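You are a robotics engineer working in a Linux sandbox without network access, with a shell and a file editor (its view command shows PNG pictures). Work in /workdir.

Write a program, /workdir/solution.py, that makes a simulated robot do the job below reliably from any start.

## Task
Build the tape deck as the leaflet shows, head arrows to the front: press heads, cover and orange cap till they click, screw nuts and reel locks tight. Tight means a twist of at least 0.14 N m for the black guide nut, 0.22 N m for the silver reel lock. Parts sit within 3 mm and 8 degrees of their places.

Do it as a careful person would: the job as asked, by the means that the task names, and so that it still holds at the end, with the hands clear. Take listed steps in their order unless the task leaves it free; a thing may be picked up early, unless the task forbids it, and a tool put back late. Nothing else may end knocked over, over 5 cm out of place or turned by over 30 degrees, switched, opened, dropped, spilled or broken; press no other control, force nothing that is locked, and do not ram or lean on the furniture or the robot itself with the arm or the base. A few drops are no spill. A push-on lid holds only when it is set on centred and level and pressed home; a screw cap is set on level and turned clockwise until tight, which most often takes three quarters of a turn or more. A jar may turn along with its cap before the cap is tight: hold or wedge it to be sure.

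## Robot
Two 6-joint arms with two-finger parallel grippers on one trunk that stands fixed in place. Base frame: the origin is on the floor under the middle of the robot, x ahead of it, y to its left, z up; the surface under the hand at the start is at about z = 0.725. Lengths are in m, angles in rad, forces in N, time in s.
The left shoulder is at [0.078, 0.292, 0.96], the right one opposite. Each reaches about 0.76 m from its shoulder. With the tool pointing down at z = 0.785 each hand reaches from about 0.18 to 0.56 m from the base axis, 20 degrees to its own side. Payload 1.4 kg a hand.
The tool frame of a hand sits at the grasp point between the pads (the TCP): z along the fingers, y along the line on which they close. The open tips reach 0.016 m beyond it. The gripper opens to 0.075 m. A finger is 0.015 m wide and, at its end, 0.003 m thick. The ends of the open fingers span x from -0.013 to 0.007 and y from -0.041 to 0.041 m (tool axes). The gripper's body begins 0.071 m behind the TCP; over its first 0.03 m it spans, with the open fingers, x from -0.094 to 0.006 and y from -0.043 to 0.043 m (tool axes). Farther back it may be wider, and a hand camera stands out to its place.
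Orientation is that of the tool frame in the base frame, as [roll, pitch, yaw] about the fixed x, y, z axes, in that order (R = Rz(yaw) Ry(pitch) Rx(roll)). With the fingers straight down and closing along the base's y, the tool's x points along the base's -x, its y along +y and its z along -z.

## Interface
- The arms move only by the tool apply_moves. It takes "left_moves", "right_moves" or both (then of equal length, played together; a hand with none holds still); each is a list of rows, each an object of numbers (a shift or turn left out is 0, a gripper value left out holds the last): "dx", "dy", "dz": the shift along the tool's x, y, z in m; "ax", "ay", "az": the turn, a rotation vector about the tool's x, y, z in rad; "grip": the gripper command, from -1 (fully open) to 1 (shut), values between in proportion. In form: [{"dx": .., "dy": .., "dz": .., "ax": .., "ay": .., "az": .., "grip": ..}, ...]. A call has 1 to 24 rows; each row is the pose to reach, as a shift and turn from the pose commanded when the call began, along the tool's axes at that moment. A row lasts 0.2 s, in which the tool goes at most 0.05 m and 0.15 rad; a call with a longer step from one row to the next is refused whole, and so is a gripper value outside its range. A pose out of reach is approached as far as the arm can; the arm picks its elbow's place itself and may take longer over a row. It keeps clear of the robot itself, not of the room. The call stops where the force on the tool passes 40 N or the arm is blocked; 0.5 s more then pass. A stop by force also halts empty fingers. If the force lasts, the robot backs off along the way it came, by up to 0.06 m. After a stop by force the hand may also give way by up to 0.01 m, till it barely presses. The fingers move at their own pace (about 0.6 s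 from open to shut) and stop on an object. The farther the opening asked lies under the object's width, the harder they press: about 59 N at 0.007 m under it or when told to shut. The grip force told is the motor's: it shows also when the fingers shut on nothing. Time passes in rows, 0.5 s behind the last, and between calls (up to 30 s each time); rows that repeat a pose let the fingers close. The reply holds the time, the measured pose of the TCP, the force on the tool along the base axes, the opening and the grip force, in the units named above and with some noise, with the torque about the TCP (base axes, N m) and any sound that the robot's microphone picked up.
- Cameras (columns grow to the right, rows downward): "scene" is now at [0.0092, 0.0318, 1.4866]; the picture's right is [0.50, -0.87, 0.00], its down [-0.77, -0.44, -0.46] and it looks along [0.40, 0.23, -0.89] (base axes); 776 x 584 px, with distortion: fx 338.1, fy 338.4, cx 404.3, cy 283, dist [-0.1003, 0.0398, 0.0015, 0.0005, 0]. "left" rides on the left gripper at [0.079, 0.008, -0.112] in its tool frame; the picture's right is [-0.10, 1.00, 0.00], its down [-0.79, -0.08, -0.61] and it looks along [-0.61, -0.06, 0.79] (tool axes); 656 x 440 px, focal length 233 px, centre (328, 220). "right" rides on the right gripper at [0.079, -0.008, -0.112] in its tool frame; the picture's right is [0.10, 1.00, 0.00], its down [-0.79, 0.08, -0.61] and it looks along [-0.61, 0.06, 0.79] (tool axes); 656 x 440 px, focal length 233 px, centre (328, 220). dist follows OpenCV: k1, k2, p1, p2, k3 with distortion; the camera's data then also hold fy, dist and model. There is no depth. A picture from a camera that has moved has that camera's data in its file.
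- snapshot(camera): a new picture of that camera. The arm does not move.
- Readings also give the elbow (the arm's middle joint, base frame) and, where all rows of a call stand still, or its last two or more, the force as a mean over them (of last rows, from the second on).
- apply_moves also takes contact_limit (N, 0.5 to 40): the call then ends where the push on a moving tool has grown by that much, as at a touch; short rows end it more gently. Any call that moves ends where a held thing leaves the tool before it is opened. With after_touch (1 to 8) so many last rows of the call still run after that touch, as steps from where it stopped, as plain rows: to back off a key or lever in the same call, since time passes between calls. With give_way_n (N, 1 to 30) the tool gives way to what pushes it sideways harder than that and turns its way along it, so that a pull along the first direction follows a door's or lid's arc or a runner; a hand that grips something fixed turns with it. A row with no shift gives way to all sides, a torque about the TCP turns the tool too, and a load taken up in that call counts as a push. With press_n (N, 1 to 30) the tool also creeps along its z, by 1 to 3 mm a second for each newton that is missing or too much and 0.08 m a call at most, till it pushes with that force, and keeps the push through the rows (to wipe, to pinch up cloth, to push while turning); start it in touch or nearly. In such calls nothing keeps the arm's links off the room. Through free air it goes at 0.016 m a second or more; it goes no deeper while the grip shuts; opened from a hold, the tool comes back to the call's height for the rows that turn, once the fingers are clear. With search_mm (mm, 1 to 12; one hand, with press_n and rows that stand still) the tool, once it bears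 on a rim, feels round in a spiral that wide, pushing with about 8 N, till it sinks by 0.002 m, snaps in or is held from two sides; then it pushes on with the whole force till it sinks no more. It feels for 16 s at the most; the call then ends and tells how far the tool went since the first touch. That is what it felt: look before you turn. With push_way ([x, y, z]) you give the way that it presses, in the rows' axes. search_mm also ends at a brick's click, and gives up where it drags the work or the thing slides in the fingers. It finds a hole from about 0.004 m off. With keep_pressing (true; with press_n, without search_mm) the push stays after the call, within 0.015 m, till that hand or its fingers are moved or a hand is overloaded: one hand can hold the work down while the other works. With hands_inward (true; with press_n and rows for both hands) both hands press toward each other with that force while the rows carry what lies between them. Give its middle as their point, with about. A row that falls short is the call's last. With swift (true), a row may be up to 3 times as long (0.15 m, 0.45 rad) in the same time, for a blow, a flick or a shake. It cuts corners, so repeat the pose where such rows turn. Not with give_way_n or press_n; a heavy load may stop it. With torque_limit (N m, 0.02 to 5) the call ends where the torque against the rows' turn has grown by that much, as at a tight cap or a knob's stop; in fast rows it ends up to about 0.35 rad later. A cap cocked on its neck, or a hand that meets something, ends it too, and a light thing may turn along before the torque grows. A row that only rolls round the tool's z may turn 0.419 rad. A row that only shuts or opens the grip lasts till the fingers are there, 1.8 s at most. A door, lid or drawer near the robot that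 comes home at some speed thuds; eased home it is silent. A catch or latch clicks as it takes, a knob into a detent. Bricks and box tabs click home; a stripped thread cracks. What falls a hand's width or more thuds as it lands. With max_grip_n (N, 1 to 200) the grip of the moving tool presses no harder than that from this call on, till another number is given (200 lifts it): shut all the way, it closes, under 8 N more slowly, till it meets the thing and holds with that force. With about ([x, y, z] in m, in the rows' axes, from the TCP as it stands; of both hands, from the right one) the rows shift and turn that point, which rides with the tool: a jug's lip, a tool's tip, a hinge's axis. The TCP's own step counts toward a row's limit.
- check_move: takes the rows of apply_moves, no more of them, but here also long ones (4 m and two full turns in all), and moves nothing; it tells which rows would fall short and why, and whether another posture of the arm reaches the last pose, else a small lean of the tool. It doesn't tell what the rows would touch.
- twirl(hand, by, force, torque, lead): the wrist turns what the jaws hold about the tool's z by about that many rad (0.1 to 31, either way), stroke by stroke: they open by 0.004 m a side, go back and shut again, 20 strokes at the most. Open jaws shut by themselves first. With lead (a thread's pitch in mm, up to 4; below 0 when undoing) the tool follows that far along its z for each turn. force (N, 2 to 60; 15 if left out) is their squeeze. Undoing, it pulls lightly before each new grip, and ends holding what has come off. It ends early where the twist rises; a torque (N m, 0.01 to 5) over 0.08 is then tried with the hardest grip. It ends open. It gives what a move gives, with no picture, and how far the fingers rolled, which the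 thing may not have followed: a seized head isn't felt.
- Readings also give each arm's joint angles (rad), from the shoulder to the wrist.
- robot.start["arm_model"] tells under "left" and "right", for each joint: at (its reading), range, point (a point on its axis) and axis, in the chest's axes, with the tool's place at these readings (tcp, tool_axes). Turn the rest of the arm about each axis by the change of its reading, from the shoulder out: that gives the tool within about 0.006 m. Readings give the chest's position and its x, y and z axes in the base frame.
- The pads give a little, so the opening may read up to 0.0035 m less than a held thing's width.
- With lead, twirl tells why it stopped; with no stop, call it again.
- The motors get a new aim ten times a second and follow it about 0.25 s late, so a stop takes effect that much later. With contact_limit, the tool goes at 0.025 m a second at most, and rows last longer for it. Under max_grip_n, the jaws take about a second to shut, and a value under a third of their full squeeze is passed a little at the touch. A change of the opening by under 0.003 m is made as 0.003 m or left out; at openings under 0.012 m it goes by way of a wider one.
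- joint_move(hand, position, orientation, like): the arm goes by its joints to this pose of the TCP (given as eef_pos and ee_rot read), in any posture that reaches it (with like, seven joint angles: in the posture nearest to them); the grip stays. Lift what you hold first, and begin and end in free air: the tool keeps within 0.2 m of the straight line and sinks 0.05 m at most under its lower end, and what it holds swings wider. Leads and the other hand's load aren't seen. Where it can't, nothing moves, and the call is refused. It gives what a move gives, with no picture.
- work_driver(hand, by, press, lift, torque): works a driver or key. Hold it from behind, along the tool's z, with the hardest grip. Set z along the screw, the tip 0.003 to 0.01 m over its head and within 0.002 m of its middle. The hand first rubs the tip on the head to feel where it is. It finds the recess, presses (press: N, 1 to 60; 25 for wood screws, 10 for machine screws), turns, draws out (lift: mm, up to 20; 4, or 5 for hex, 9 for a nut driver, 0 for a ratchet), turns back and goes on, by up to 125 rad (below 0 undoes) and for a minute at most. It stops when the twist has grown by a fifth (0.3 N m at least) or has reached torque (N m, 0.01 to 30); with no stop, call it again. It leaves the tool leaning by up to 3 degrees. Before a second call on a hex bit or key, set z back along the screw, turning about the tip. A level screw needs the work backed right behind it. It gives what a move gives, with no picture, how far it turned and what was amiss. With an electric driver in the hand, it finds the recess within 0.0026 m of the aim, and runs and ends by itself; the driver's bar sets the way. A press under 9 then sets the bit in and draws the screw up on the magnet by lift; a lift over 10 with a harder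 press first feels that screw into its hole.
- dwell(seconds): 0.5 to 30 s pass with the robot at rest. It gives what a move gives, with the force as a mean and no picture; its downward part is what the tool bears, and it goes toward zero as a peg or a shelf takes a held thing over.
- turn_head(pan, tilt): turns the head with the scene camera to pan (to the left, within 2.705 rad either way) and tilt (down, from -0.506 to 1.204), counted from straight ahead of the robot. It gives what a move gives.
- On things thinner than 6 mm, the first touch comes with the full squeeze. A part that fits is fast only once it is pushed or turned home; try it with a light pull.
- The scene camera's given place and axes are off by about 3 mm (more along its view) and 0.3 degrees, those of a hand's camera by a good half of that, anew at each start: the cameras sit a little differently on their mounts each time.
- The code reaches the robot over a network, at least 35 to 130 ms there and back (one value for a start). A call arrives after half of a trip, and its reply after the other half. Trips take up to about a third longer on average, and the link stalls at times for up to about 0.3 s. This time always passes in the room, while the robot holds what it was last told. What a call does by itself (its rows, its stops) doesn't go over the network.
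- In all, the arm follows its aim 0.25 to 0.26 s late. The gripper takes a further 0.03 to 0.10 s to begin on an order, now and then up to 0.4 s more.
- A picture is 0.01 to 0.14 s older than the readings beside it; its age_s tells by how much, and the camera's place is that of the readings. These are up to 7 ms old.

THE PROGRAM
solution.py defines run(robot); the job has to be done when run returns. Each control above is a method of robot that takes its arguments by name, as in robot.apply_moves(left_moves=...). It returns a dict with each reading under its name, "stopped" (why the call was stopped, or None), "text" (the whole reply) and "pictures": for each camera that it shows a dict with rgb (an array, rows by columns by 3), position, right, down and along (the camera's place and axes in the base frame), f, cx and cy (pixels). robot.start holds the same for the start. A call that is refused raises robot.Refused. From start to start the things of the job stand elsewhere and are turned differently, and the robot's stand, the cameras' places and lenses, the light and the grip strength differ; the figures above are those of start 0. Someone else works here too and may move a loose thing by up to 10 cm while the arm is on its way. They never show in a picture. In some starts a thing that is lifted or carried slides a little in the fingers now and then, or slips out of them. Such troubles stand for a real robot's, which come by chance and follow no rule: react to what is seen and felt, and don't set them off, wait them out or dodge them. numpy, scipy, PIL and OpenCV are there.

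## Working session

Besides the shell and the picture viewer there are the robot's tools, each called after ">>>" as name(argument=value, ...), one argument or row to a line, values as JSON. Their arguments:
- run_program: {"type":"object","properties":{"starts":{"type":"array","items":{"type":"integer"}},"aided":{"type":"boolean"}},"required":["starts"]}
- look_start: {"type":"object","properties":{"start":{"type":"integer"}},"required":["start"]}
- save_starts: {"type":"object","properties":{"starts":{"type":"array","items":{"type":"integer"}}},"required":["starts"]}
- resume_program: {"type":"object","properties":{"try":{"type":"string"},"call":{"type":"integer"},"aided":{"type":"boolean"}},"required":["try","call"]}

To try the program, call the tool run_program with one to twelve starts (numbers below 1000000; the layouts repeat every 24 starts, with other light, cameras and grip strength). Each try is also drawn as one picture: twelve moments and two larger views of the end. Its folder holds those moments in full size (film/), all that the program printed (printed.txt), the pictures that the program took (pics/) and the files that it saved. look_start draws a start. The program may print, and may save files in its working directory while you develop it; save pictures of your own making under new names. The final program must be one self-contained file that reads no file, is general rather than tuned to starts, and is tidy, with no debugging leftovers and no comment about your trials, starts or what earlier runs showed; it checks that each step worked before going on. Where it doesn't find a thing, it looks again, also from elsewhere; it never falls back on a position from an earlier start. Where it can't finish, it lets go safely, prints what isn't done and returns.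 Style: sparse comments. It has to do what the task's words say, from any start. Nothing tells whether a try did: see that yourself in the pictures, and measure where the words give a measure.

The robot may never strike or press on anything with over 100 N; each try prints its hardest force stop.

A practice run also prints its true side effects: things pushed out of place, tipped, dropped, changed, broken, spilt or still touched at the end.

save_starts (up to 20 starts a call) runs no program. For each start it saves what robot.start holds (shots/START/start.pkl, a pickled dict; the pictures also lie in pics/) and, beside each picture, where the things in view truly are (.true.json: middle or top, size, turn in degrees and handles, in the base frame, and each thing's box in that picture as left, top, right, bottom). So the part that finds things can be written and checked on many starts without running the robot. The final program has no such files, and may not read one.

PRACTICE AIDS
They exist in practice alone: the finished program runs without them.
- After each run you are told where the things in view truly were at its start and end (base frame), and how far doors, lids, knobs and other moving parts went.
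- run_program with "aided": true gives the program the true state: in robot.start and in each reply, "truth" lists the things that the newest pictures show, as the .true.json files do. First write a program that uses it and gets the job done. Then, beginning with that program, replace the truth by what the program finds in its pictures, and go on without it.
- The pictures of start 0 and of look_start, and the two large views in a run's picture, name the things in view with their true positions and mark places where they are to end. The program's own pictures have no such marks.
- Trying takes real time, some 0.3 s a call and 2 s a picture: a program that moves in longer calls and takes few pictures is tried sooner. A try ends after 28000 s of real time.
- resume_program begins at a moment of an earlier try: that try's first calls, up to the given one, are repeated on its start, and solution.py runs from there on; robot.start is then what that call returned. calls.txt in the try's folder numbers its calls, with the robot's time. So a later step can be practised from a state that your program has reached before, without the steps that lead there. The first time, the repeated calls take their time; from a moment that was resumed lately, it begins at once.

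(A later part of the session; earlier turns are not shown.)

```bash
cd /workdir && ls -la . src dev && cat build.sh && cat src/10_base.py src/20_models.py
```

```text
.:
total 296
drwxr-xr-x  9 agent agent   4096 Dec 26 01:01 .
drwxr-xr-x 22 root  root    4096 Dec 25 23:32 ..
-rwxr-xr-x  1 agent agent    215 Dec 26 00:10 build.sh
-rw-r--r--  1 agent agent 104608 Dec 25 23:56 cal.pkl
-rw-r--r--  1 agent agent    999 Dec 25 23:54 calib_data.py
-rw-r--r--  1 agent agent  41551 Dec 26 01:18 core.py
drwxr-xr-x  2 agent agent   4096 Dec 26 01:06 dev
-rw-r--r--  1 agent agent   8576 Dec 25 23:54 dm.py
-rw-r--r--  1 agent agent    655 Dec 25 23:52 dm2.py
-rw-r--r--  1 agent agent    602 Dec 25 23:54 dm3.py
-rw-r--r--  1 agent agent    439 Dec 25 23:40 geo.py
-rw-r--r--  1 agent agent   1971 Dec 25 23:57 kfit.py
-rw-r--r--  1 agent agent   2297 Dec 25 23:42 kin.py
-rw-r--r--  1 agent agent    618 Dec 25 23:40 mont.py
-rw-r--r--  1 agent agent   2015 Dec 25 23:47 ortho.py
drwxr-xr-x  2 agent agent   4096 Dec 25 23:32 pics
drwxr-xr-x 18 agent agent   4096 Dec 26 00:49 runs
-rw-r--r--  1 agent agent   5133 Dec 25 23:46 sfm.py
drwxr-xr-x 26 agent agent   4096 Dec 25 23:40 shots
-rw-r--r--  1 agent agent  41551 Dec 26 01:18 solution.py
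drwxr-xr-x  2 agent agent   4096 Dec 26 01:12 src
drwxr-xr-x  3 agent agent   4096 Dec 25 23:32 start0
-rw-r--r--  1 agent agent    903 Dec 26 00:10 t1.py
-rw-r--r--  1 agent agent    560 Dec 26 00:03 t2.py
-rw-r--r--  1 agent agent    706 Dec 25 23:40 tab.py
drwxr-xr-x  2 agent agent   4096 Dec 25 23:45 v

dev:
total 56
drwxr-xr-x 2 agent agent  4096 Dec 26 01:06 .
drwxr-xr-x 9 agent agent  4096 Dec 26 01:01 ..
-rw-r--r-- 1 agent agent  1152 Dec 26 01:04 crops.py
-rw-r--r-- 1 agent agent  1073 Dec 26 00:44 dyn.py
-rw-r--r-- 1 agent agent  9471 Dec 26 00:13 exp1.py
-rw-r--r-- 1 agent agent 12244 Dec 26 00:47 exp2.py
-rw-r--r-- 1 agent agent  2255 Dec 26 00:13 fake.py
-rw-r--r-- 1 agent agent  1012 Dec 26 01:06 lg.py
-rw-r--r-- 1 agent agent   645 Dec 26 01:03 old.py
-rw-r--r-- 1 agent agent  2837 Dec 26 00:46 rec.py

src:
total 60
drwxr-xr-x 2 agent agent  4096 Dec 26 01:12 .
drwxr-xr-x 9 agent agent  4096 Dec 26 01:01 ..
-rw-r--r-- 1 agent agent  3560 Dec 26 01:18 10_base.py
-rw-r--r-- 1 agent agent 12950 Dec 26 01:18 20_models.py
-rw-r--r-- 1 agent agent  9146 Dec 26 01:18 30_vision.py
-rw-r--r-- 1 agent agent  4992 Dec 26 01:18 35_search.py
-rw-r--r-- 1 agent agent 10903 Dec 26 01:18 40_arm.py
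#!/bin/bash
cd /workdir; cat src/[0-9]*.py > core.py
if [ -n "$1" ]; then cat core.py dev/rec.py dev/$1.py > solution.py; else cp core.py solution.py; fi
python -c "import ast;ast.parse(open('solution.py').read())"
"""Builds the tape deck. Lengths are in mm, angles in rad, poses are 4x4 matrices in the base frame."""
from functools import cached_property

import cv2
import numpy as np
from scipy.ndimage import gaussian_filter1d
from scipy.spatial import ConvexHull
from scipy.spatial.transform import Rotation

DEG = np.pi / 180
UP = np.array([0., 0., 1.])
TABLE_Z, BOARD_Z, DECK_Z = 725., 737., 787.


class Setback(Exception):
    """Something went wrong that another attempt may get past."""


# ---------------------------------------------------------------- geometry

def frame(at=(0, 0, 0), turn=(0, 0, 0)):
    T = np.eye(4)
    T[:3, :3] = cv2.Rodrigues(np.array(turn, float))[0]
    T[:3, 3] = at
    return T


def spin(angle, at=(0, 0, 0)):
    return frame(at, (0, 0, angle))


def inv(T):
    return np.linalg.inv(T)


def put(T, points):
    return np.asarray(points, float) @ T[:3, :3].T + T[:3, 3]


def twist(A, B):
    """Shift and turn from pose A to pose B, in the axes they are given in."""
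    return np.r_[B[:3, 3] - A[:3, 3], Rotation.from_matrix(B[:3, :3] @ A[:3, :3].T).as_rotvec()]


def nudge(T, step):
    moved = frame(T[:3, 3] + step[:3], step[3:])
    moved[:3, :3] = moved[:3, :3] @ T[:3, :3]
    return moved


def lift(T, height):
    return frame((0, 0, height)) @ T


def swing(T, centre, turn):
    return frame(centre, turn) @ frame(-np.asarray(centre)) @ T


def norm(v):
    return np.linalg.norm(v, axis=-1)


def wrap(angle):
    return (angle + np.pi) % (2 * np.pi) - np.pi


def yaw_of(T):
    return np.arctan2(T[1, 0], T[0, 0])


def tilt_of(T):
    return np.arccos(np.clip(T[2, 2], -1, 1))


def circle(n):
    a = (np.arange(n) + .5) * 2 * np.pi / n
    return np.c_[np.cos(a), np.sin(a), np.zeros(n)]


def corners(xs, ys, zs):
    return np.array([(x, y, z) for x in xs for y in ys for z in zs], float)


class Solids:
    """Convex pieces, as bounding planes and as points on their edges."""
    FACES = 20

    def __init__(self, planes=None, points=None):
        self.planes = np.zeros((0, self.FACES, 4)) if planes is None else planes
        self.points = np.zeros((0, 3)) if points is None else points

    @classmethod
    def hull(cls, points):
        points = np.asarray(points, float)
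        planes = np.unique(ConvexHull(points).equations.round(4), axis=0)
        on = np.abs(points @ planes[:, :3].T + planes[:, 3]) < .05
        outline = [points]
        for i, j in zip(*np.nonzero(np.triu(on.astype(int) @ on.T >= 2, 1))):
            outline.append(np.linspace(points[i], points[j], int(norm(points[i] - points[j]) / 14) + 2)[1:-1])
        return cls(np.resize(planes, (1, cls.FACES, 4)), np.vstack(outline))

    def __add__(self, other):
        return Solids(np.concatenate([self.planes, other.planes]), np.vstack([self.points, other.points]))

    def at(self, T):
        return Solids(self.planes @ inv(T), put(T, self.points))

    def distance(self, points):
        if not len(self.planes) or not len(points):
            return np.inf
        return (self.planes[..., :3] @ points.T + self.planes[..., 3:]).max(1).min()

    def clearance(self, other):
        return min(self.distance(other.points), other.distance(self.points))

    def hides(self, eye, points, margin):
        start = (self.planes[..., :3] @ eye + self.planes[..., 3] - margin)[..., None]
        slope = self.planes[..., :3] @ (points - eye).T + 1e-9
        cut = -start / slope
        enter = np.where(slope < 0, cut, 0).max(1)
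        return (enter < np.minimum(np.where(slope > 0, cut, 1).min(1), 1)).any(0)



# ---------------------------------------------------------------- shapes

# How the colour changes across an edge, from its outer to its inner side.
ANY = np.zeros(3)
BRIGHT = np.array([.3, .5, .2])
DARK = -BRIGHT
WARM = np.array([1., 0., -1.])
RED = np.array([1., -1., 0.])

# Hues as log(red / green) and log(green / blue), in light under which the deck's top has the colour SLATE.
HUES = {"grey": (.05, .06), "slate": (-.04, -.03), "board": (-.28, .22), "wood": (.19, .35), "green": (-.6, .52),
        "red": (1.05, .14), "brass": (.25, .68), "orange": (.6, .62), "brown": (.4, .3), "pink": (.55, .1),
        "teal": (-.7, -.05)}
METALS = ("grey", "steel", "brass")  # they mirror the ground unless they face up
SLATE = np.array([87., 91., 94.])


class Shape:
    """Solids, with the edges (point, tangent, outward, tint, spread) and painted faces that a camera finds."""

    def __init__(self):
        self.solids = Solids()
        self.edges = np.zeros((0, 13))
        self.faces = {}
        self.drums = []
        self.words = []

    @staticmethod
    def rows(points, tangent, out, tint, spread):
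        n = len(points)
        return np.column_stack([points] + [np.broadcast_to(v, (n, 3)) for v in (tangent, out, tint)]
                               + [np.full(n, spread)])

    @classmethod
    def stretch(cls, a, b, out, tint, spread, n):
        a, b = np.array(a, float), np.array(b, float)
        return cls.rows(a + (np.arange(n)[:, None] + .5) / n * (b - a), (b - a) / norm(b - a), out, tint, spread)

    def line(self, a, b, out, tint, n, spread=1.):
        self.edges = np.vstack([self.edges, self.stretch(a, b, out, tint, spread, n)])

    def outline(self, points, z, tint, step, spread=1.):
        """A closed polygon, counter-clockwise."""
        points = np.c_[points, np.full(len(points), z)]
        for a, b in zip(points, np.roll(points, -1, 0)):
            along = (b - a) / norm(b - a)
            self.line(a + along, b - along, np.cross(along, UP), tint, max(1, round(norm(b - a) / step)), spread)

    def ring(self, r, z, tint, at=(0, 0), n=32, spread=1.):
        out = circle(n)
        self.edges = np.vstack([self.edges, self.rows(r * out + (*at, z), np.cross(UP, out), out, tint, spread)])

    def face(self, paint, points, normal=UP):
        rows = np.c_[points, np.broadcast_to(normal, np.shape(points))]
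        self.faces[paint] = np.vstack([self.faces.get(paint, np.zeros((0, 6))), rows])

    def drum(self, r, low, high, sides=None, at=(0, 0)):
        self.solids += Solids.hull(np.vstack([r * circle(16) + (*at, z) for z in (low, high)]))
        if sides is not None:
            self.drums.append((np.array([*at, 0.]), r, low, high, sides))

    def block(self, xs, ys, zs):
        self.solids += Solids.hull(corners(xs, ys, zs))

    def seen_from(self, eye):
        edges = [self.edges]
        for centre, r, low, high, tint in self.drums:
            d = (eye - centre)[:2]
            if norm(d) > max(1.2 * r, .25 * abs(eye[2] - high)):
                for side in (1, -1):
                    a = np.arctan2(d[1], d[0]) + side * np.arccos(r / norm(d))
                    out = np.array([np.cos(a), np.sin(a), 0])
                    foot = centre + r * out
                    edges.append(self.stretch(foot + (low + 1.5) * UP, foot + (high - 1.5) * UP, out, tint, 1.3,
                                              max(2, round((high - low) / 3.5))))
        return np.vstack(edges)


def rectangle(x0, x1, y0, y1):
    return [(x0, y0), (x1, y0), (x1, y1), (x0, y1)]


# Places on the deck: x to the right and y to the back as seen from its front, z up from its top.
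PEGS = [(-60, -70), (-30, -70), (0, -70)]
COVER_PINS = [(-79, -70), (19, -70)]
CAPSTAN, PINCH_PIN = (56, -58), (64, -86)
POSTS = [(-130, -72), (130, -72)]
SPINDLES = [(-83, 45), (83, 45)]
PAINT = .7


def deck_shape():
    s = Shape()
    s.block((-173, 173), (-124, 118.4), (BOARD_Z - DECK_Z, PAINT))
    s.face("slate", np.vstack([corners(range(-156, 157, 12), (0, 111), [PAINT]),
                               corners((-158, 158), range(-104, 112, 12), [PAINT])]))
    s.face("orange", corners(range(-160, 161, 10), [-113], [PAINT]))
    s.line((-160, -115.2, PAINT), (160, -115.2, PAINT), (0, -1, 0), WARM, 40)
    s.line((-160, -111, PAINT), (160, -111, PAINT), (0, 1, 0), WARM, 40)
    s.line((-160, 118.4, PAINT), (160, 118.4, PAINT), (0, 1, 0), ANY, 30, 1.5)
    for side in (1, -1):
        s.line((165 * side, -107, PAINT), (165 * side, 113, PAINT), (-side, 0, 0), WARM, 30, 1.5)
    for at in SPINDLES:
        s.drum(29.8, 0, 11.7, at=at)
        s.face("black", 24 * circle(12) + (*at, 11.7))
        s.ring(29.8, PAINT, DARK, at, 36)
        s.ring(29.8, 11.7, DARK, at, 36)
        s.drum(3.8, 12, 44, ANY, at)
    for at in POSTS:
        s.drum(2.9, 0, 35, ANY, at)
    s.block((-85.6, 25.8), (-88.8, -51.2), (0, 6))
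    s.outline(rectangle(-85.6, 25.8, -88.8, -51.2), 6, BRIGHT, 5, 1.5)
    for x, y in PEGS:
        s.block((x - 4.9, x + 4.9), (y - 5.9, y + 5.9), (6, 12.2))
        s.outline(rectangle(x - 4.9, x + 4.9, y - 5.9, y + 5.9), 12.2, ANY, 3.5)
    for at in COVER_PINS:
        s.drum(2.45, 6, 15, ANY, at)
    s.drum(9.7, 0, 6, at=CAPSTAN)
    s.ring(9.7, 5.9, WARM, CAPSTAN, 20)
    s.drum(2.9, 6, 30, ANY, CAPSTAN)
    s.block((57, 102), (-92, -78), (0, 7))
    s.drum(2.9, 7, 32, ANY, PINCH_PIN)
    # lettering: its centre of brightness and half size
    s.words = [(-96.25, -28.7, 18, 7), (99.6, -28.9, 21, 7), (-60, -97.9, 15, 6.5), (-30.75, -97.8, 11, 6.5),
               (-.7, -97.8, 13, 6.5), (1.4, 103.8, 21, 9)]
    return s


def board_shape():
    s = Shape()
    s.block((-150, 150), (-350, 350), (-40, 0))
    s.outline(rectangle(-148.5, 148.5, -348.5, 348.5), 0, -RED, 8)
    return s


DECK, BOARD = deck_shape(), board_shape()
TABLE = Solids.hull(corners((100, 1200), (-1200, 1200), (TABLE_Z - 100, TABLE_Z)))
STAND = Solids.hull([(x + 172 + z / 5, y, z) for x in (0, 100) for y in (-260, 260) for z in (-12, 300)])

FINGER = [(-7.5, 0, 16), (7, 0, 16), (-7.5, 3, 16), (7, 3, 16), (7, 0, -57), (7, 20, -57), (7, 20, -48),
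          (-55, 0, -32), (-78, 0, -45), (-78, 0, -57), (-78, 20, -57), (-78, 20, -48)]
FINGERS = [Solids.hull(np.array(FINGER) * (1, side, 1)) for side in (1, -1)]
PALM = (Solids.hull(corners((-94, 6), (-46, 46), (-100, -57)))
        + Solids.hull(corners((-74, -14), (-30, 30), (-240, -100))))
CAMERA_BOX = Solids.hull(corners((0, 98), (-22, 22), (-135, -105)))


def gripper(opening):
    return FINGERS[0].at(frame((0, opening / 2, 0))) + FINGERS[1].at(frame((0, -opening / 2, 0))) + PALM


def head_shape(paint):
    s = Shape()
    plan = [(8.9, 10.7), (-8.9, 10.7), (-8.9, -8), (-5, -10.1), (0, -10.7), (5, -10.1), (8.9, -8)]
    s.solids += Solids.hull([(x, y, z) for x, y in plan for z in (0, 20.8)])
    for z, way in ((0, -1), (20.8, 1)):
        s.outline(plan, z, ANY, 3, 1.5)
        s.face(paint, np.vstack([corners((-7, 7), (-6, 0, 5), [z]), corners((-6, 0, 6), [8.5], [z])]), way * UP)
        s.face(paint, corners([8.9 * way], (-5, 1, 8), (3, 10, 18)), (way, 0, 0))
        s.face(paint, corners((-6, 6), [10.3 * way], (3, 10, 18)), (0, way, 0))
    for x, y in plan[:3] + plan[-1:]:
        s.line((x, y, 2), (x, y, 19), (np.sign(x), np.sign(y), 0), ANY, 5, 1.5)
    s.outline([(4.3, 2.7), (-4.3, 2.7), (0, -7.3)], 21, BRIGHT, 1.6, .7)
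    s.face("steel", [(-1.3, .7, 21), (1.3, .7, 21), (0, -.5, 21), (0, -2.5, 21)])
    s.outline(rectangle(-5.5, 5.5, -6.5, 6.5), 0, DARK, 2.5)
    return s


def cover_shape():
    s = Shape()
    s.block((-56, 56), (-19, 19), (20, 28))
    s.outline(rectangle(-56, 56, -19, 19), 28, ANY, 5, 1.8)
    s.outline(rectangle(-50, 50, -3, 3), 28, WARM, 4)
    s.face("grey", corners(range(-52, 53, 13), (-14, 14), [28]))
    s.face("orange", corners(range(-48, 49, 8), [0], [28]))
    for x in (-1, 1):
        s.line((50 * x, -2, 28), (50 * x, 2, 28), (x, 0, 0), WARM, 4)
        s.drum(5, 0, 20, ANY, (49 * x, 0))
    return s


def round_shape(r, height, paint, tint=ANY, bore=None):
    s = Shape()
    s.drum(r, 0, height, tint)
    s.face(paint, np.vstack([r * circle(12) + (0, 0, z * height) for z in (.25, .75)]), np.vstack([circle(12)] * 2))
    for z, way in ((0, -1), (height, 1)):
        s.ring(r, z, tint, spread=1 if z else 1.5)
        s.face(paint, (r * .75 if bore is None else max(r * .75, (r + bore) / 2)) * circle(12) + (0, 0, z), way * UP)
        if bore:
            s.ring(bore, z, DARK, n=16, spread=1.3)
    if not bore:
        s.face("plain", 3.8 * circle(8) + (0, 0, height))
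        s.ring(3.5, 0, ANY, n=16)
    return s


def pinch_shape():
    s = round_shape(14, 14, "black", bore=3.4)
    for z, way in ((0, -1), (14, 1)):
        s.ring(7, z, WARM, n=24)
        s.face("brass", 5.3 * circle(8) + (0, 0, z), way * UP)
    return s


def roller_shape():
    s = Shape()
    s.drum(10, 2, 14, ANY)
    s.face("steel", np.vstack([10 * circle(12) + (0, 0, z) for z in (5, 11)]), np.vstack([circle(12)] * 2))
    for inner, outer, way in ((2, 0, -1), (14, 16, 1)):
        s.drum(13, *sorted((inner, outer)))
        s.ring(13, outer, ANY)
        s.ring(13, inner, ANY, spread=1.8)
        s.ring(3.7, outer, DARK, n=16, spread=.8)
        s.face("steel", 9.5 * circle(12) + (0, 0, outer), way * UP)
    return s


def reel_shape(paint):
    s = Shape()
    s.drum(63.5, 0, 10)
    s.ring(63.5, 10, ANY, n=80, spread=1.5)
    s.face(paint, 58.5 * circle(24) + (0, 0, 10))
    s.drum(18, 10, 22, DARK)
    s.face("black", 13 * circle(12) + (0, 0, 22))
    s.ring(18, 10, DARK)
    s.ring(18, 22, DARK)
    s.ring(4.3, 22, DARK, n=16)
    return s


class Kind:
    """A sort of part. Its frame lies in the middle of its foot, with the deck's axes once it is in place."""

    def __init__(self, name, shape, size, tips, turns=None, reversible=False, topples=True):
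        self.name, self.shape, self.size = name, shape, np.array(size, float)
        self.middle = self.size[2] / 2 * UP
        self.tips = tips  # how far above the foot the fingertips stay
        self.turns = turns  # the turns about its axis that leave it the same; all if None
        self.reversible = reversible
        self.radius = norm(shape.solids.points[:, :2]).max()
        yaws = np.arange(0, 360, 15) * DEG
        self.standing = [np.eye(4)] if turns is None else [spin(yaw) for yaw in yaws[:24 // len(turns)]]
        if not topples:
            tips = []
        elif turns is None:
            tips = [(0, 90, 0), (0, 45, 0)]
        else:
            tips = [(0, 90, 0), (0, -90, 0), (90, 0, 0), (-90, 0, 0), (0, 180, 0)]
        self.fallen = [spin(yaw) @ frame(turn=np.array(tip) * DEG) for tip in tips for yaw in yaws]
        if topples and turns is None and not reversible:
            self.fallen.append(frame(turn=(0, np.pi, 0)))


ERASE, RECORD, PLAYBACK = (Kind(f"{paint} {name} head", head_shape(paint), (18, 21.5, 21), 9, [0])
                           for paint, name in (("black", "erase"), ("red", "record"), ("green", "playback")))
COVER = Kind("head cover", cover_shape(), (112, 38, 28), 16, [0, np.pi], topples=False)
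SLEEVE = Kind("capstan sleeve", round_shape(6.1, 22, "grey", bore=3.4), (12, 12, 22), 8, reversible=True)
PINCH = Kind("rubber pinch roller", pinch_shape(), (28, 28, 14), 3, reversible=True)
CAP = Kind("orange roller cap", round_shape(10, 12, "orange", RED), (20, 20, 12), 3)
SPACER = Kind("brass spacer", round_shape(7, 10, "brass", bore=3.4), (14, 14, 10), 2, reversible=True)
ROLLER = Kind("guide roller", roller_shape(), (26, 26, 16), 1, reversible=True)
NUT = Kind("black guide nut", round_shape(12.4, 13, "black", DARK), (25, 25, 13), 4)
SILVER_REEL = Kind("full silver reel", reel_shape("steel"), (36, 36, 22), 11.5, topples=False)
GOLD_REEL = Kind("empty gold reel", reel_shape("brass"), (36, 36, 22), 11.5, topples=False)
LOCK = Kind("silver reel lock", round_shape(15.4, 14, "steel"), (31, 31, 14), 4)


class Step:
    """A part's place on the deck, the length of the pin that stands above it, and how the part is fixed."""

    def __init__(self, kind, at, seat, pin, fixing=None, torque=0):
        self.kind, self.seat, self.pin, self.fixing, self.torque = kind, frame((*at, seat)), pin, fixing, torque


LEAFLET = ([Step(kind, at, 6, 6, "click") for kind, at in zip((ERASE, RECORD, PLAYBACK), PEGS)]
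           + [Step(COVER, np.mean(COVER_PINS, 0), 6, 9, "click"),
              Step(SLEEVE, CAPSTAN, 6, 24), Step(PINCH, PINCH_PIN, 8, 24), Step(CAP, PINCH_PIN, 23, 9, "click")]
           + [Step(SPACER, at, 0, 35) for at in POSTS] + [Step(ROLLER, at, 10, 25) for at in POSTS]
           + [Step(NUT, at, 26, 9, "screw", .14) for at in POSTS]
           + [Step(kind, at, 12, 32) for kind, at in zip((SILVER_REEL, GOLD_REEL), SPINDLES)]
           + [Step(LOCK, at, 34, 10, "screw", .22) for at in SPINDLES])
KINDS = sorted({step.kind for step in LEAFLET}, key=lambda kind: (-kind.radius, kind.name))
```

```bash
cd /workdir && cat src/30_vision.py src/35_search.py
```

```text
# ---------------------------------------------------------------- vision

def lens_pose(picture):
    axes = np.column_stack([picture[k] for k in ("right", "down", "along")])
    return frame(np.array(picture["position"]) * 1e3, Rotation.from_matrix(axes).as_rotvec())


class View:
    """A picture without distortion, and the camera's pose."""

    def __init__(self, picture, pose=None, gain=1.):
        self.f = picture["f"]
        self.centre = np.array([picture["cx"], picture["cy"]]) - .5
        self.rgb = np.float32(picture["rgb"])
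        if np.any(picture.get("dist", 0)):
            lens = np.array([[self.f, 0, self.centre[0]], [0, self.f, self.centre[1]], [0, 0, 1]])
            real = lens.copy()
            real[1, 1] = picture.get("fy", self.f)
            self.rgb = cv2.undistort(self.rgb, real, np.array(picture["dist"]), None, lens)
        self.pose = lens_pose(picture) if pose is None else pose
        self.gain = gain

    @cached_property
    def light(self):
        return np.log(cv2.GaussianBlur(np.float32(self.rgb * self.gain), (0, 0), .6) + 12)

    @cached_property
    def paints(self):
        """For each paint, how well each pixel agrees with it."""
        u, v = -np.diff(self.light, axis=2).transpose(2, 0, 1)
        odds = np.array([-((u - a) ** 2 + (v - b) ** 2) / (2 * .06 ** 2) for a, b in HUES.values()])
        odds = np.exp(odds - odds.max(0))
        paints = dict(zip(HUES, odds / odds.sum(0)))
        level = self.light.mean(2)
        glare = np.clip((self.rgb[..., 1] - 225) / 15, 0, 1)
        neutral = paints["grey"] + paints["slate"]
        steel = np.maximum(paints["grey"] + np.clip(level - 4.4, .3, 1) * paints["slate"], glare)
        paints.update(black=neutral * np.clip((5.05 - level) / .65, 0, 1), grey=steel * (1 - .3 * glare), red=paints["red"] + paints["pink"],
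                      steel=steel * np.clip((level - 3.6) / .9, 0, 1), brass=np.maximum(paints["brass"], .7 * glare),
                      slate=paints["slate"] + .3 * paints["grey"],
                      plain=np.exp(-(self.slopes ** 2).sum((2, 3)) / .07 ** 2))
        return paints

    @cached_property
    def slopes(self):
        light = cv2.GaussianBlur(self.light, (0, 0), .9)
        return np.stack(np.gradient(light, axis=(1, 0)), 2)

    def project(self, T, points):
        """Pixels and camera coordinates of points given in the frame T."""
        A = inv(self.pose) @ T
        local = np.asarray(points, float) @ A[..., :3, :3].swapaxes(-1, -2) + (A[:, None, :3, 3] if A.ndim > 2 else A[:3, 3])
        return local[..., :2] / np.maximum(local[..., 2:], 5) * self.f + self.centre, local

    def sample(self, pixels, image=None, how=cv2.INTER_CUBIC):
        pixels = np.float32(pixels)
        return cv2.remap(self.rgb if image is None else image, pixels[..., 0], pixels[..., 1], how,
                         borderMode=cv2.BORDER_REPLICATE)

    def shows(self, T, points, blockers):
        pixels, local = self.project(T, points)
        inside = (local[:, 2] > 20) & (pixels > 4).all(1) & (pixels < np.array(self.rgb.shape[1::-1]) - 5).all(1)
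        inside[inside] = ~blockers.hides(self.pose[:3, 3], put(T, points[inside]), 1.5)
        return inside

    def visible_edges(self, shape, T, blockers):
        eye = put(inv(T), self.pose[:3, 3])
        edges = shape.seen_from(eye)
        edges = edges[self.shows(T, edges[:, :3], blockers)]
        return edges[~shape.solids.hides(eye, edges[:, :3], -.35)]

    def pick(self, image, poses, points):
        column, row = np.rint(self.project(poses, points)[0]).astype(int).T
        return image[row.T.clip(0, image.shape[0] - 1), column.T.clip(0, image.shape[1] - 1)]

    def normals(self, edges, T):
        at, along, out = (self.project(T, edges[:, :3] + .1 * way)[0] for way in (0, edges[:, 3:6], edges[:, 6:9]))
        along = (along - at) / (norm(along - at)[:, None] + 1e-12)
        normal = along[:, ::-1] * (1, -1)
        return at, along, normal * np.sign(((out - at) * normal).sum(1))[:, None]

    def rate(self, shape, poses, blockers):
        """How well the paints, and how well the edges, of the shape show at each of some nearby poses."""
        T = poses[len(poses) // 2]
        eye = put(inv(T), self.pose[:3, 3])
        paint, count = np.ones(len(poses)), 0
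        for name, face in shape.faces.items():
            way = T[2, :3] if name in METALS else eye / norm(eye)
            face = face[face[:, 3:] @ way > .45, :3]
            if len(face):
                face = face[self.shows(T, face, blockers)]
                count += 1
                paint *= self.pick(self.paints[name], poses, face).mean(1) + .02 if len(face) > 2 else .1
        edges = self.visible_edges(shape, T, blockers)
        if len(edges) < 12:
            return paint * 0, paint * 0
        _, along, normal = self.normals(edges, T)
        slopes = self.pick(self.slopes, poses, edges[:, :3])
        across, stray = (np.einsum("pnic,ni->pnc", slopes, way) for way in (normal, along))
        tint = edges[:, 9:12]
        response = np.where(tint.any(1), -(across * tint).sum(2), norm(across) / 1.7) - norm(stray) / 1.7
        weight = edges[:, 12] ** -2
        return paint ** (1 / max(count, 1)), np.tanh(np.maximum(response, 0) / .045) @ weight / weight.sum()

    def score(self, shape, poses, blockers):
        paint, edges = self.rate(shape, poses, blockers)
        return paint ** .7 * edges ** 1.3

    def match_edges(self, edges, T, reach):
        """For each edge point: the pixel where the picture has that edge, its normal, and a weight."""
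        at, along, normal = self.normals(edges, T)
        steps = np.arange(-reach - 2, reach + 2.1, .5)
        across = at[:, None] + steps[:, None] * normal[:, None]
        profile = sum(self.sample(across + k * along[:, None]) for k in (-.8, 0, .8)) / 3
        slope = 2 * gaussian_filter1d(profile, 1.4, axis=1, order=1)
        tint = edges[:, None, 9:12]
        response = np.where(tint.any(2), -(slope * tint).sum(2), norm(slope) / 1.7)
        best = (response * np.exp(-.5 * (steps / reach) ** 2))[:, 3:-3].argmax(1) + 3
        before, peak, after = (response[np.arange(len(best)), best + k] for k in (-1, 0, 1))
        fine = np.clip(.5 * (before - after) / np.minimum(before - 2 * peak + after, -1e-6), -1, 1)
        found = (peak > 1.5) & (np.abs(steps[best]) < reach)
        spread = edges[:, 12] * np.hypot(1, 6 / np.maximum(peak, 1))
        return edges[:, :3], at + normal * (steps[best] + fine / 2)[:, None], normal, found / spread ** 2

    def match_words(self, words, T):
        matches = []
        for x, y, a, b in words:
            patch = np.stack(np.meshgrid(np.arange(x - a, x + a + .1, .5), np.arange(y - b, y + b + .1, .5), PAINT), -1)
            patch = patch[:, :, 0]
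            light = self.sample(self.project(T, patch)[0]) @ BRIGHT
            ink = np.maximum(light - 1.15 * np.percentile(light, 30, axis=0).mean(), 0)
            if ink.max() > 15:
                pixel = self.project(T, (patch * ink[..., None]).sum((0, 1)) / ink.sum())[0]
                matches.append(([(x, y, PAINT)] * 2, [pixel] * 2, np.eye(2), [6., 6.]))
        return matches

    def fit(self, shape, prior, doubt, blockers, reaches=(6, 4, 3, 2), start=None):
        """Pulls the shape's pose onto the picture's edges; doubt is the prior pose's covariance."""
        T = prior if start is None else start
        firmness = np.linalg.inv(doubt)
        for k, reach in enumerate(reaches):
            if k % 2 == 0:
                edges = self.visible_edges(shape, T, blockers)
                words = [(x, y, a, b) for x, y, a, b in shape.words if self.shows(
                    T, corners((x - a, x, x + a), (y - b, y + b), [PAINT]), blockers + shape.solids.at(lift(T, -3))).all()]
            if len(edges) < 8:
                return Fit(prior, doubt, 0, 0)
            matches = [self.match_edges(edges, T, reach)] + self.match_words(words, T)
            points, pixels, normals, trust = (np.concatenate(column) for column in zip(*matches))
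            for _ in range(3):
                at, local = self.project(T, points)
                depth = np.maximum(local[:, 2], 5)
                pull = np.c_[normals, -(normals * local[:, :2]).sum(1) / depth] * (self.f / depth)[:, None]
                pull = pull @ self.pose[:3, :3].T
                jacobian = np.c_[pull, np.cross(points @ T[:3, :3].T, pull)]
                miss = ((at - pixels) * normals).sum(1)
                weighted = jacobian.T * (trust / (1 + (4 * miss / reach) ** 2))
                information = weighted @ jacobian + firmness
                T = nudge(T, -np.linalg.solve(information, weighted @ miss + firmness @ twist(prior, T)))
        hits = int(((trust > 0) & (np.abs(miss) < .8)).sum())
        return Fit(T, np.linalg.inv(information), hits, hits / len(miss))


class Fit:
    def __init__(self, pose, doubt, hits, share):
        self.pose, self.doubt, self.hits, self.share = pose, doubt, hits, share


def spread(shift, turn):
    return np.diag(np.r_[np.broadcast_to(shift, 3), np.broadcast_to(turn, 3) * DEG] ** 2)



# ---------------------------------------------------------------- finding things

class Part:
    def __init__(self, kind, pose, score=1.):
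        self.kind, self.pose, self.score = kind, pose, score
        if kind.reversible and tilt_of(pose) > np.pi / 2:
            self.pose = pose @ frame(2 * kind.middle, (np.pi, 0, 0))

    @property
    def centre(self):
        return put(self.pose, self.kind.middle)

    @cached_property
    def solids(self):
        return self.kind.shape.solids.at(self.pose)

    @property
    def upright(self):
        return tilt_of(self.pose) < 10 * DEG

    def overlaps(self, other):
        return (norm(self.centre - other.centre) < self.kind.radius + other.kind.radius
                and min(self.solids.distance(other.centre[None]) - other.kind.size.min() / 5,
                        other.solids.distance(self.centre[None]) - self.kind.size.min() / 5) < 0)


def resting(kind, turn, at):
    """The pose in which the part, turned like this, rests with its middle over a point of the ground."""
    T = turn @ frame(-kind.middle)
    return frame(at - put(T, kind.shape.solids.points)[:, 2].min() * UP) @ T


def shifted(T, shifts):
    poses = np.tile(T, (len(shifts), 1, 1))
    poses[:, :3, 3] += shifts
    return poses


def square(reach, step):
    offsets = np.arange(-(reach // step), reach // step + 1) * step
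    return corners(offsets, offsets, [0])


def recognise(view, kind, at, reach, blockers, turns):
    """The best match for a part that rests near this point in one of these ways."""
    shifts = square(reach, max(1.4, reach / 8, 1.4 * norm(at - view.pose[:3, 3]) / view.f))
    guesses = []
    for turn in turns:
        poses = shifted(resting(kind, turn, at), shifts)
        scores = view.score(kind.shape, poses, blockers)
        guesses.append(Part(kind, poses[scores.argmax()], scores.max()))
    guesses.sort(key=lambda part: -part.score)
    parts = [refine(view, part, blockers) for part in guesses[:4] if part.score > max(.12, .6 * guesses[0].score)]
    return max(parts, key=lambda part: part.score, default=Part(kind, frame(at), 0))


def refine(view, part, blockers):
    leaning = 15 * DEG < tilt_of(part.pose) % (np.pi / 2) < 75 * DEG
    turn = (12, 12, 12) if leaning else (.4, .4, .01 if part.kind.turns is None and part.upright else 12)
    doubt = spread((5, 5, 4 if leaning else 2), turn)
    reaches = (7, 5, 3, 2) if part.kind.radius > 30 else (4, 3, 2, 2)
    pose = view.fit(part.kind.shape, part.pose, doubt, blockers, reaches).pose
    return Part(part.kind, pose, view.score(part.kind.shape, pose[None], blockers)[0])


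def likely_spots(view, kind, ground, blockers):
    """The points of a grid on the ground (3 mm apart) over which the part's paints stand out, best first."""
    tops = ground + 1.7 * kind.middle
    chance = view.pick(sum(view.paints[paint] for paint in kind.shape.faces if paint != "plain"), np.eye(4), tops)
    size = min(kind.radius, 30) / 3
    chance = cv2.GaussianBlur(chance, (0, 0), .6 * size) - cv2.GaussianBlur(chance, (0, 0), 1.6 * size)
    peaks = (chance == cv2.dilate(chance, np.ones((int(size) * 2 + 1,) * 2))) & (chance > .08)
    spots = ground[peaks][np.argsort(-chance[peaks])]
    return spots[view.shows(np.eye(4), spots + 2 * kind.middle, blockers) & (norm(spots - view.pose[:3, 3]) < 380)]


def plan_view(height, step):
    return np.stack(np.meshgrid(np.arange(190, 800, step), np.arange(-800, 800, step), height), -1)[:, :, 0].astype(float)


def find_deck(view):
    """The deck in the scene camera's picture."""
    grid = plan_view(DECK_Z, 5)
    slate = view.pick(view.paints["slate"] + view.paints["grey"], np.eye(4), grid)
    near_board = cv2.blur(view.pick(view.paints["board"], np.eye(4), grid), (40, 120))
    chance = cv2.blur(slate.clip(0, 1), (46, 46)) * np.sqrt(near_board.clip(0))
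    centre, guesses = grid.reshape(-1, 3)[chance.argmax()], []
    for yaw in np.arange(0, 360, 5) * DEG:
        poses = shifted(spin(yaw, centre), square(90, 7.5))
        paint, edges = view.rate(DECK, poses, Solids())
        guesses.append(((paint * (edges + .3)).max(), poses[(paint * (edges + .3)).argmax()]))
    fits = [view.fit(DECK, T, spread((15, 15, 2), (.4, .4, 5)), Solids(), (6, 4, 3, 2, 2, 2))
            for _, T in sorted(guesses, key=lambda guess: -guess[0])[:10]]
    best = max(fits, key=lambda fit: fit.hits)
    if best.share < .45:
        raise Setback("the deck is not to be seen")
    return best.pose


def find_board(view, deck):
    grid = plan_view(BOARD_Z, 4)
    green = cv2.morphologyEx(np.uint8(view.pick(view.paints["board"], np.eye(4), grid) > .6), cv2.MORPH_OPEN, np.ones((5, 5)))
    points = grid[(green > 0) & (norm(grid - deck[:3, 3]) < 520)]
    if len(points) < 500:
        raise Setback("the board is not to be seen")
    centre = np.percentile(points, (.5, 99.5), axis=0).mean(0)
    return view.fit(BOARD, frame(centre), spread((15, 15, 1), (.2, .2, 3)), DECK.solids.at(deck), (8, 5, 3, 2)).pose
```

```bash
cd /workdir && cat src/40_arm.py
```

```text
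# ---------------------------------------------------------------- arm

DOWN = frame(turn=(0, np.pi, 0))
LINKS = np.array([(0, 0, 0), (20, 0, 0), (0, 0, 264), (245, 0, 60), (0, 0, -74), (0, 0, 0)], float)
AXES = np.eye(3)[[2, 1, 1, 1, 0, 2]]
WRIST = np.array([-44, 0, -166.3])
LOWEST = np.array([-2.5, -1.5, -1.33, -3.1, -1.5, -2.06])
HIGHEST = np.array([2.5, 2.05, 1.48, -.035, 1.5, 2.06])
STIFFNESS = np.array([80, 80, 80, 10, 10, 10]) * 1e3
FRICTION = np.array([.2, .45, .6, .45, .3, .2]) * DEG  # how far a joint lags before it slides
FLEX = np.array([.1, .17, .08, .09, .09, .09])  # give beyond the motor, for each unit of lag under load
SHAKE = np.array([.2, .24, -.4, .4, .4, .4]) * DEG


def tool_turn(heading, pitch):
    """Fingers down, then leaning towards the heading; they close across it."""
    return spin(heading) @ frame(turn=(0, -pitch, 0)) @ DOWN


class Linkage:
    def __init__(self, side):
        self.base = np.array([60., 300. if side == "left" else -300., 960.])

    def joints(self, q):
        T, frames = frame(self.base), []
        for link, axis, angle in zip(LINKS, AXES, q):
            T = T @ frame(link, axis * angle)
            frames.append(T)
        return frames

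    def forward(self, q):
        return self.joints(q)[-1] @ frame(WRIST) @ DOWN

    def jacobian(self, q, point):
        frames = np.array(self.joints(q))
        axes = np.einsum("nij,nj->ni", frames[:, :3, :3], AXES)
        return np.c_[np.cross(axes, point - frames[:, :3, 3]), axes].T

    def angles(self, T):
        R = T[:3, :3] @ DOWN[:3, :3]
        wrist = T[:3, 3] - R @ WRIST - self.base
        turn = np.arctan2(wrist[1], wrist[0])
        R = spin(-turn)[:3, :3] @ R
        pitch = np.arctan2(R[0, 2], R[2, 2])
        out = norm(wrist[:2]) - LINKS[1, 0] - LINKS[4, 2] * np.sin(pitch)
        up = wrist[2] - LINKS[4, 2] * np.cos(pitch)
        upper, fore = norm(LINKS[2:4])
        bend = np.arccos(np.clip((out ** 2 + up ** 2 - upper ** 2 - fore ** 2) / (2 * upper * fore), -1, 1))
        shoulder = np.arctan2(out, up) - np.arctan2(fore * np.sin(bend), upper + fore * np.cos(bend))
        elbow = bend - np.arctan2(LINKS[3, 0], LINKS[3, 2])
        return np.array([turn, shoulder, elbow, pitch - shoulder - elbow, -np.arcsin(R[1, 2]),
                         np.arctan2(R[1, 0], R[1, 1])])


def leeway(q):
    """How far the joints are from their limits; a straight elbow counts sooner."""
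    return min((q - LOWEST - (0, 0, .25, 0, 0, 0)).min(), (HIGHEST - q).min())


class Calibration:
    """Kalman filter for what lies between the motors' readings and the true poses of the hand and the deck."""
    OFFSET, PLAY, SHIFT, MOUNT, DECK = slice(0, 6), slice(6, 12), slice(12, 15), slice(15, 21), slice(21, 27)
    PLAY_SIZE = np.array([.2, .08, .08, .15, .2, .2]) * DEG

    def __init__(self, linkage, mount):
        self.linkage, self.mount = linkage, mount
        self.deck = np.eye(4)
        self.x = np.zeros(27)
        self.forget()

    def forget(self):
        self.P = np.diag(np.r_[np.array([1.2, 1.2, 1.2, 2.5, 2.5, 2.5]) * DEG, self.PLAY_SIZE, [7] * 3,
                               [1.2] * 3, [.2 * DEG] * 3, [.5] * 3, np.array([.5, .5, .2]) * DEG] ** 2)

    def error(self):
        return self.x[self.OFFSET] + self.x[self.PLAY]

    def tool(self, q):
        return frame(self.x[self.SHIFT]) @ self.linkage.forward(q + self.error())

    def lens(self):
        return self.mount @ frame(*self.x[self.MOUNT].reshape(2, 3))

    def camera(self, q):
        return self.tool(q) @ self.lens()

    def reading(self, T):
        return self.linkage.angles(frame(-self.x[self.SHIFT]) @ T) - self.error()

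    def moved(self, travel):
        keep = np.ones(27)
        keep[self.PLAY] = np.exp(-norm(travel) / .3)
        keep[6] *= np.exp(-abs(travel[0]) / .02)
        self.x *= keep
        self.P *= np.outer(keep, keep)
        self.P[self.PLAY, self.PLAY] += np.diag(self.PLAY_SIZE ** 2 * (1 - keep[self.PLAY] ** 2))

    def sensitivity(self, q):
        """How the deck would seem to move in the picture with each unknown."""
        camera, origin = self.camera(q), self.deck[:3, 3]
        R = camera[:3, :3]
        joints = self.linkage.jacobian(q + self.error(), origin - self.x[self.SHIFT])
        mount = np.block([[R, np.cross(R.T, origin - camera[:3, 3]).T], [np.zeros((3, 3)), R]])
        return np.c_[-joints, -joints, -np.eye(6)[:, :3], -mount, np.eye(6)]

    def doubt(self, q):
        H = self.sensitivity(q)
        return H @ self.P @ H.T + spread(.1, .02)

    def update(self, q, fit):
        doubt = self.doubt(q)
        gain = self.P @ self.sensitivity(q).T @ np.linalg.inv(doubt)
        self.x += gain @ twist(self.deck, fit.pose)
        self.P -= gain @ (doubt - fit.doubt) @ gain.T
        self.deck = nudge(self.deck, self.x[self.DECK])
        self.x[self.DECK] = 0


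class Arm:
    """Moves are queued as joint readings, and sent by go()."""

    def __init__(self, robot, side):
        self.robot, self.side = robot, side
        self.linkage = Linkage(side)
        self.aim = self.read_pose(robot.start)
        self.q = self.last = self.linkage.angles(self.aim)
        self.calibration = Calibration(self.linkage, inv(self.aim) @ lens_pose(robot.start["pictures"][side]))
        self.rows, self.heard, self.gain = [], "", 1.
        self.read(robot.start)
        self.goal, self.jaws = self.pose, self.opening

    def read_pose(self, reply):
        turn = Rotation.from_euler("xyz", reply[self.side + "_ee_rot"])
        return frame(np.array(reply[self.side + "_eef_pos"]) * 1e3, turn.as_rotvec())

    def sense(self, T):
        q = self.linkage.angles(T)
        lag = self.linkage.angles(self.aim) - q
        q = q - FLEX * (lag - lag.clip(-FRICTION, FRICTION))
        self.calibration.moved(q - self.q)
        self.q = q

    def read(self, reply):
        if reply.get("stopped"):
            self.aim = self.read_pose(reply)
        self.sense(self.read_pose(reply))
        self.opening = reply[self.side + "_finger_gap"] * 1e3
        self.force = np.array(reply[self.side + "_contact_force"])
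        self.torque = np.array(reply[self.side + "_ft_torque"])
        self.heard += str(reply.get("heard") or "")

    @property
    def pose(self):
        return self.calibration.tool(self.q)

    def bearing(self, point):
        return np.arctan2(*(point - self.linkage.base)[1::-1])

    def solve(self, T):
        """Joint readings for the pose; the tool leans outwards as far as it must."""
        axis = spin(self.bearing(T[:3, 3]))[:3, 1]
        for lean in np.arange(0, 70, 1.) * DEG:
            q = self.calibration.reading(swing(T, T[:3, 3], -lean * axis))
            if leeway(q) > 0:
                return q
        raise Setback("a pose is out of reach")

    def queue(self, q):
        self.last = np.clip(q, LOWEST + (0, 0, .06, 0, 0, 0), HIGHEST - .005)
        self.rows.append((self.last, self.jaws))

    def wait(self, rows=1):
        for _ in range(rows):
            self.queue(self.last)

    def fingers(self, opening):
        self.jaws = opening
        self.wait()

    def shake(self):
        """A dying wiggle, which leaves the joints in the middle of their friction."""
        q = self.last
        for share in (1, -1, .7, -.5, .3, 0):
            self.queue(q + share * SHAKE)

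    def ease(self):
        """Takes the load off: aims at where the tool is."""
        start, self.goal = self.last, self.pose
        n = int(np.abs(self.q - start).max() / .04) + 1
        for k in range(1, n + 1):
            self.queue(start + (self.q - start) * k / n)

    def line(self, T, pace=30):
        step = twist(self.goal, T)
        n = int(max(norm(step[:3]) / pace, norm(step[3:]) / .13)) + 1
        for k in range(1, n + 1):
            self.queue(self.solve(nudge(self.goal, step * k / n)))
        self.goal = T

    def arc(self, centre, turn, pace):
        n = int(norm(turn) / pace) + 1
        for k in range(1, n + 1):
            self.queue(self.solve(swing(self.goal, centre, turn * k / n)))
        self.goal = swing(self.goal, centre, turn)

    def rise(self, height):
        if self.goal[2, 3] < height - 1:
            self.line(lift(self.goal, height - self.goal[2, 3]))

    def travel(self, T, height):
        """Up to the height, across by the joints, and down to the pose."""
        self.rise(height)
        end = lift(T, max(0, height - T[2, 3]))
        a, b = self.last, self.solve(end)
        n = int(max(np.abs(b - a).max() / .125, norm(twist(self.goal, end)[3:]) / .125,
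                    norm(end[:3, 3] - self.goal[:3, 3]) / 40)) + 1
        for k in range(1, n + 1):
            A = self.calibration.tool(a + (b - a) * k / n)
            self.queue(self.solve(lift(A, max(0, height - A[2, 3]))))
        self.goal = end
        self.line(T)

    def push(self, point, force):
        """Bears on what the tool touches with this force alone, and lets up again."""
        give = (1 + FLEX) * (force @ self.linkage.jacobian(self.q, point)[:3]) / STIFFNESS
        for share in (.2, .4, .6, .8, 1, 1, .7, .4, .1):
            self.queue(self.q + share * give)

    def go(self, **options):
        """Sends the queued rows; tells why the arm stopped early, if it did."""
        pending, self.rows = self.rows, []
        limit = np.array([50, .15]) * (3 if options.get("swift") else 1)
        while pending:
            rows, origin, before = [], inv(self.aim), np.zeros(6)
            while pending and len(rows) < 24:
                q, jaws = pending[0]
                T = self.linkage.forward(q)
                if (norm(twist(self.aim, T).reshape(2, 3)) > .95 * limit).any():
                    pending.insert(0, ((self.linkage.angles(self.aim) + q) / 2, jaws))
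                    continue
                row = twist(np.eye(4), origin @ T)
                if (norm((row - before).reshape(2, 3)) > .99 * limit).any():
                    break
                pending.pop(0)
                self.aim, before = T, row
                rows.append(dict(zip(("dx", "dy", "dz", "ax", "ay", "az"), (row / ([1e3] * 3 + [1] * 3)).tolist()),
                                 grip=float(np.clip(1 - jaws / 37.5, -1, 1))))
            reply = self.robot.apply_moves(**{self.side + "_moves": rows}, **options)
            self.read(reply)
            if reply["stopped"]:
                self.last, self.goal = self.q, self.pose
                return reply["stopped"]

    def park(self):
        self.rise(940)
        self.queue(np.array([1.3 if self.side == "left" else -1.3, -.2, 0, -.5, 0, 0]))
        self.goal = self.calibration.tool(self.last)

    def snapshot(self):
        picture = self.robot.snapshot(camera=self.side)["pictures"][self.side]
        self.sense(lens_pose(picture) @ inv(self.calibration.mount))
        return View(picture, self.calibration.camera(self.q), self.gain)
```

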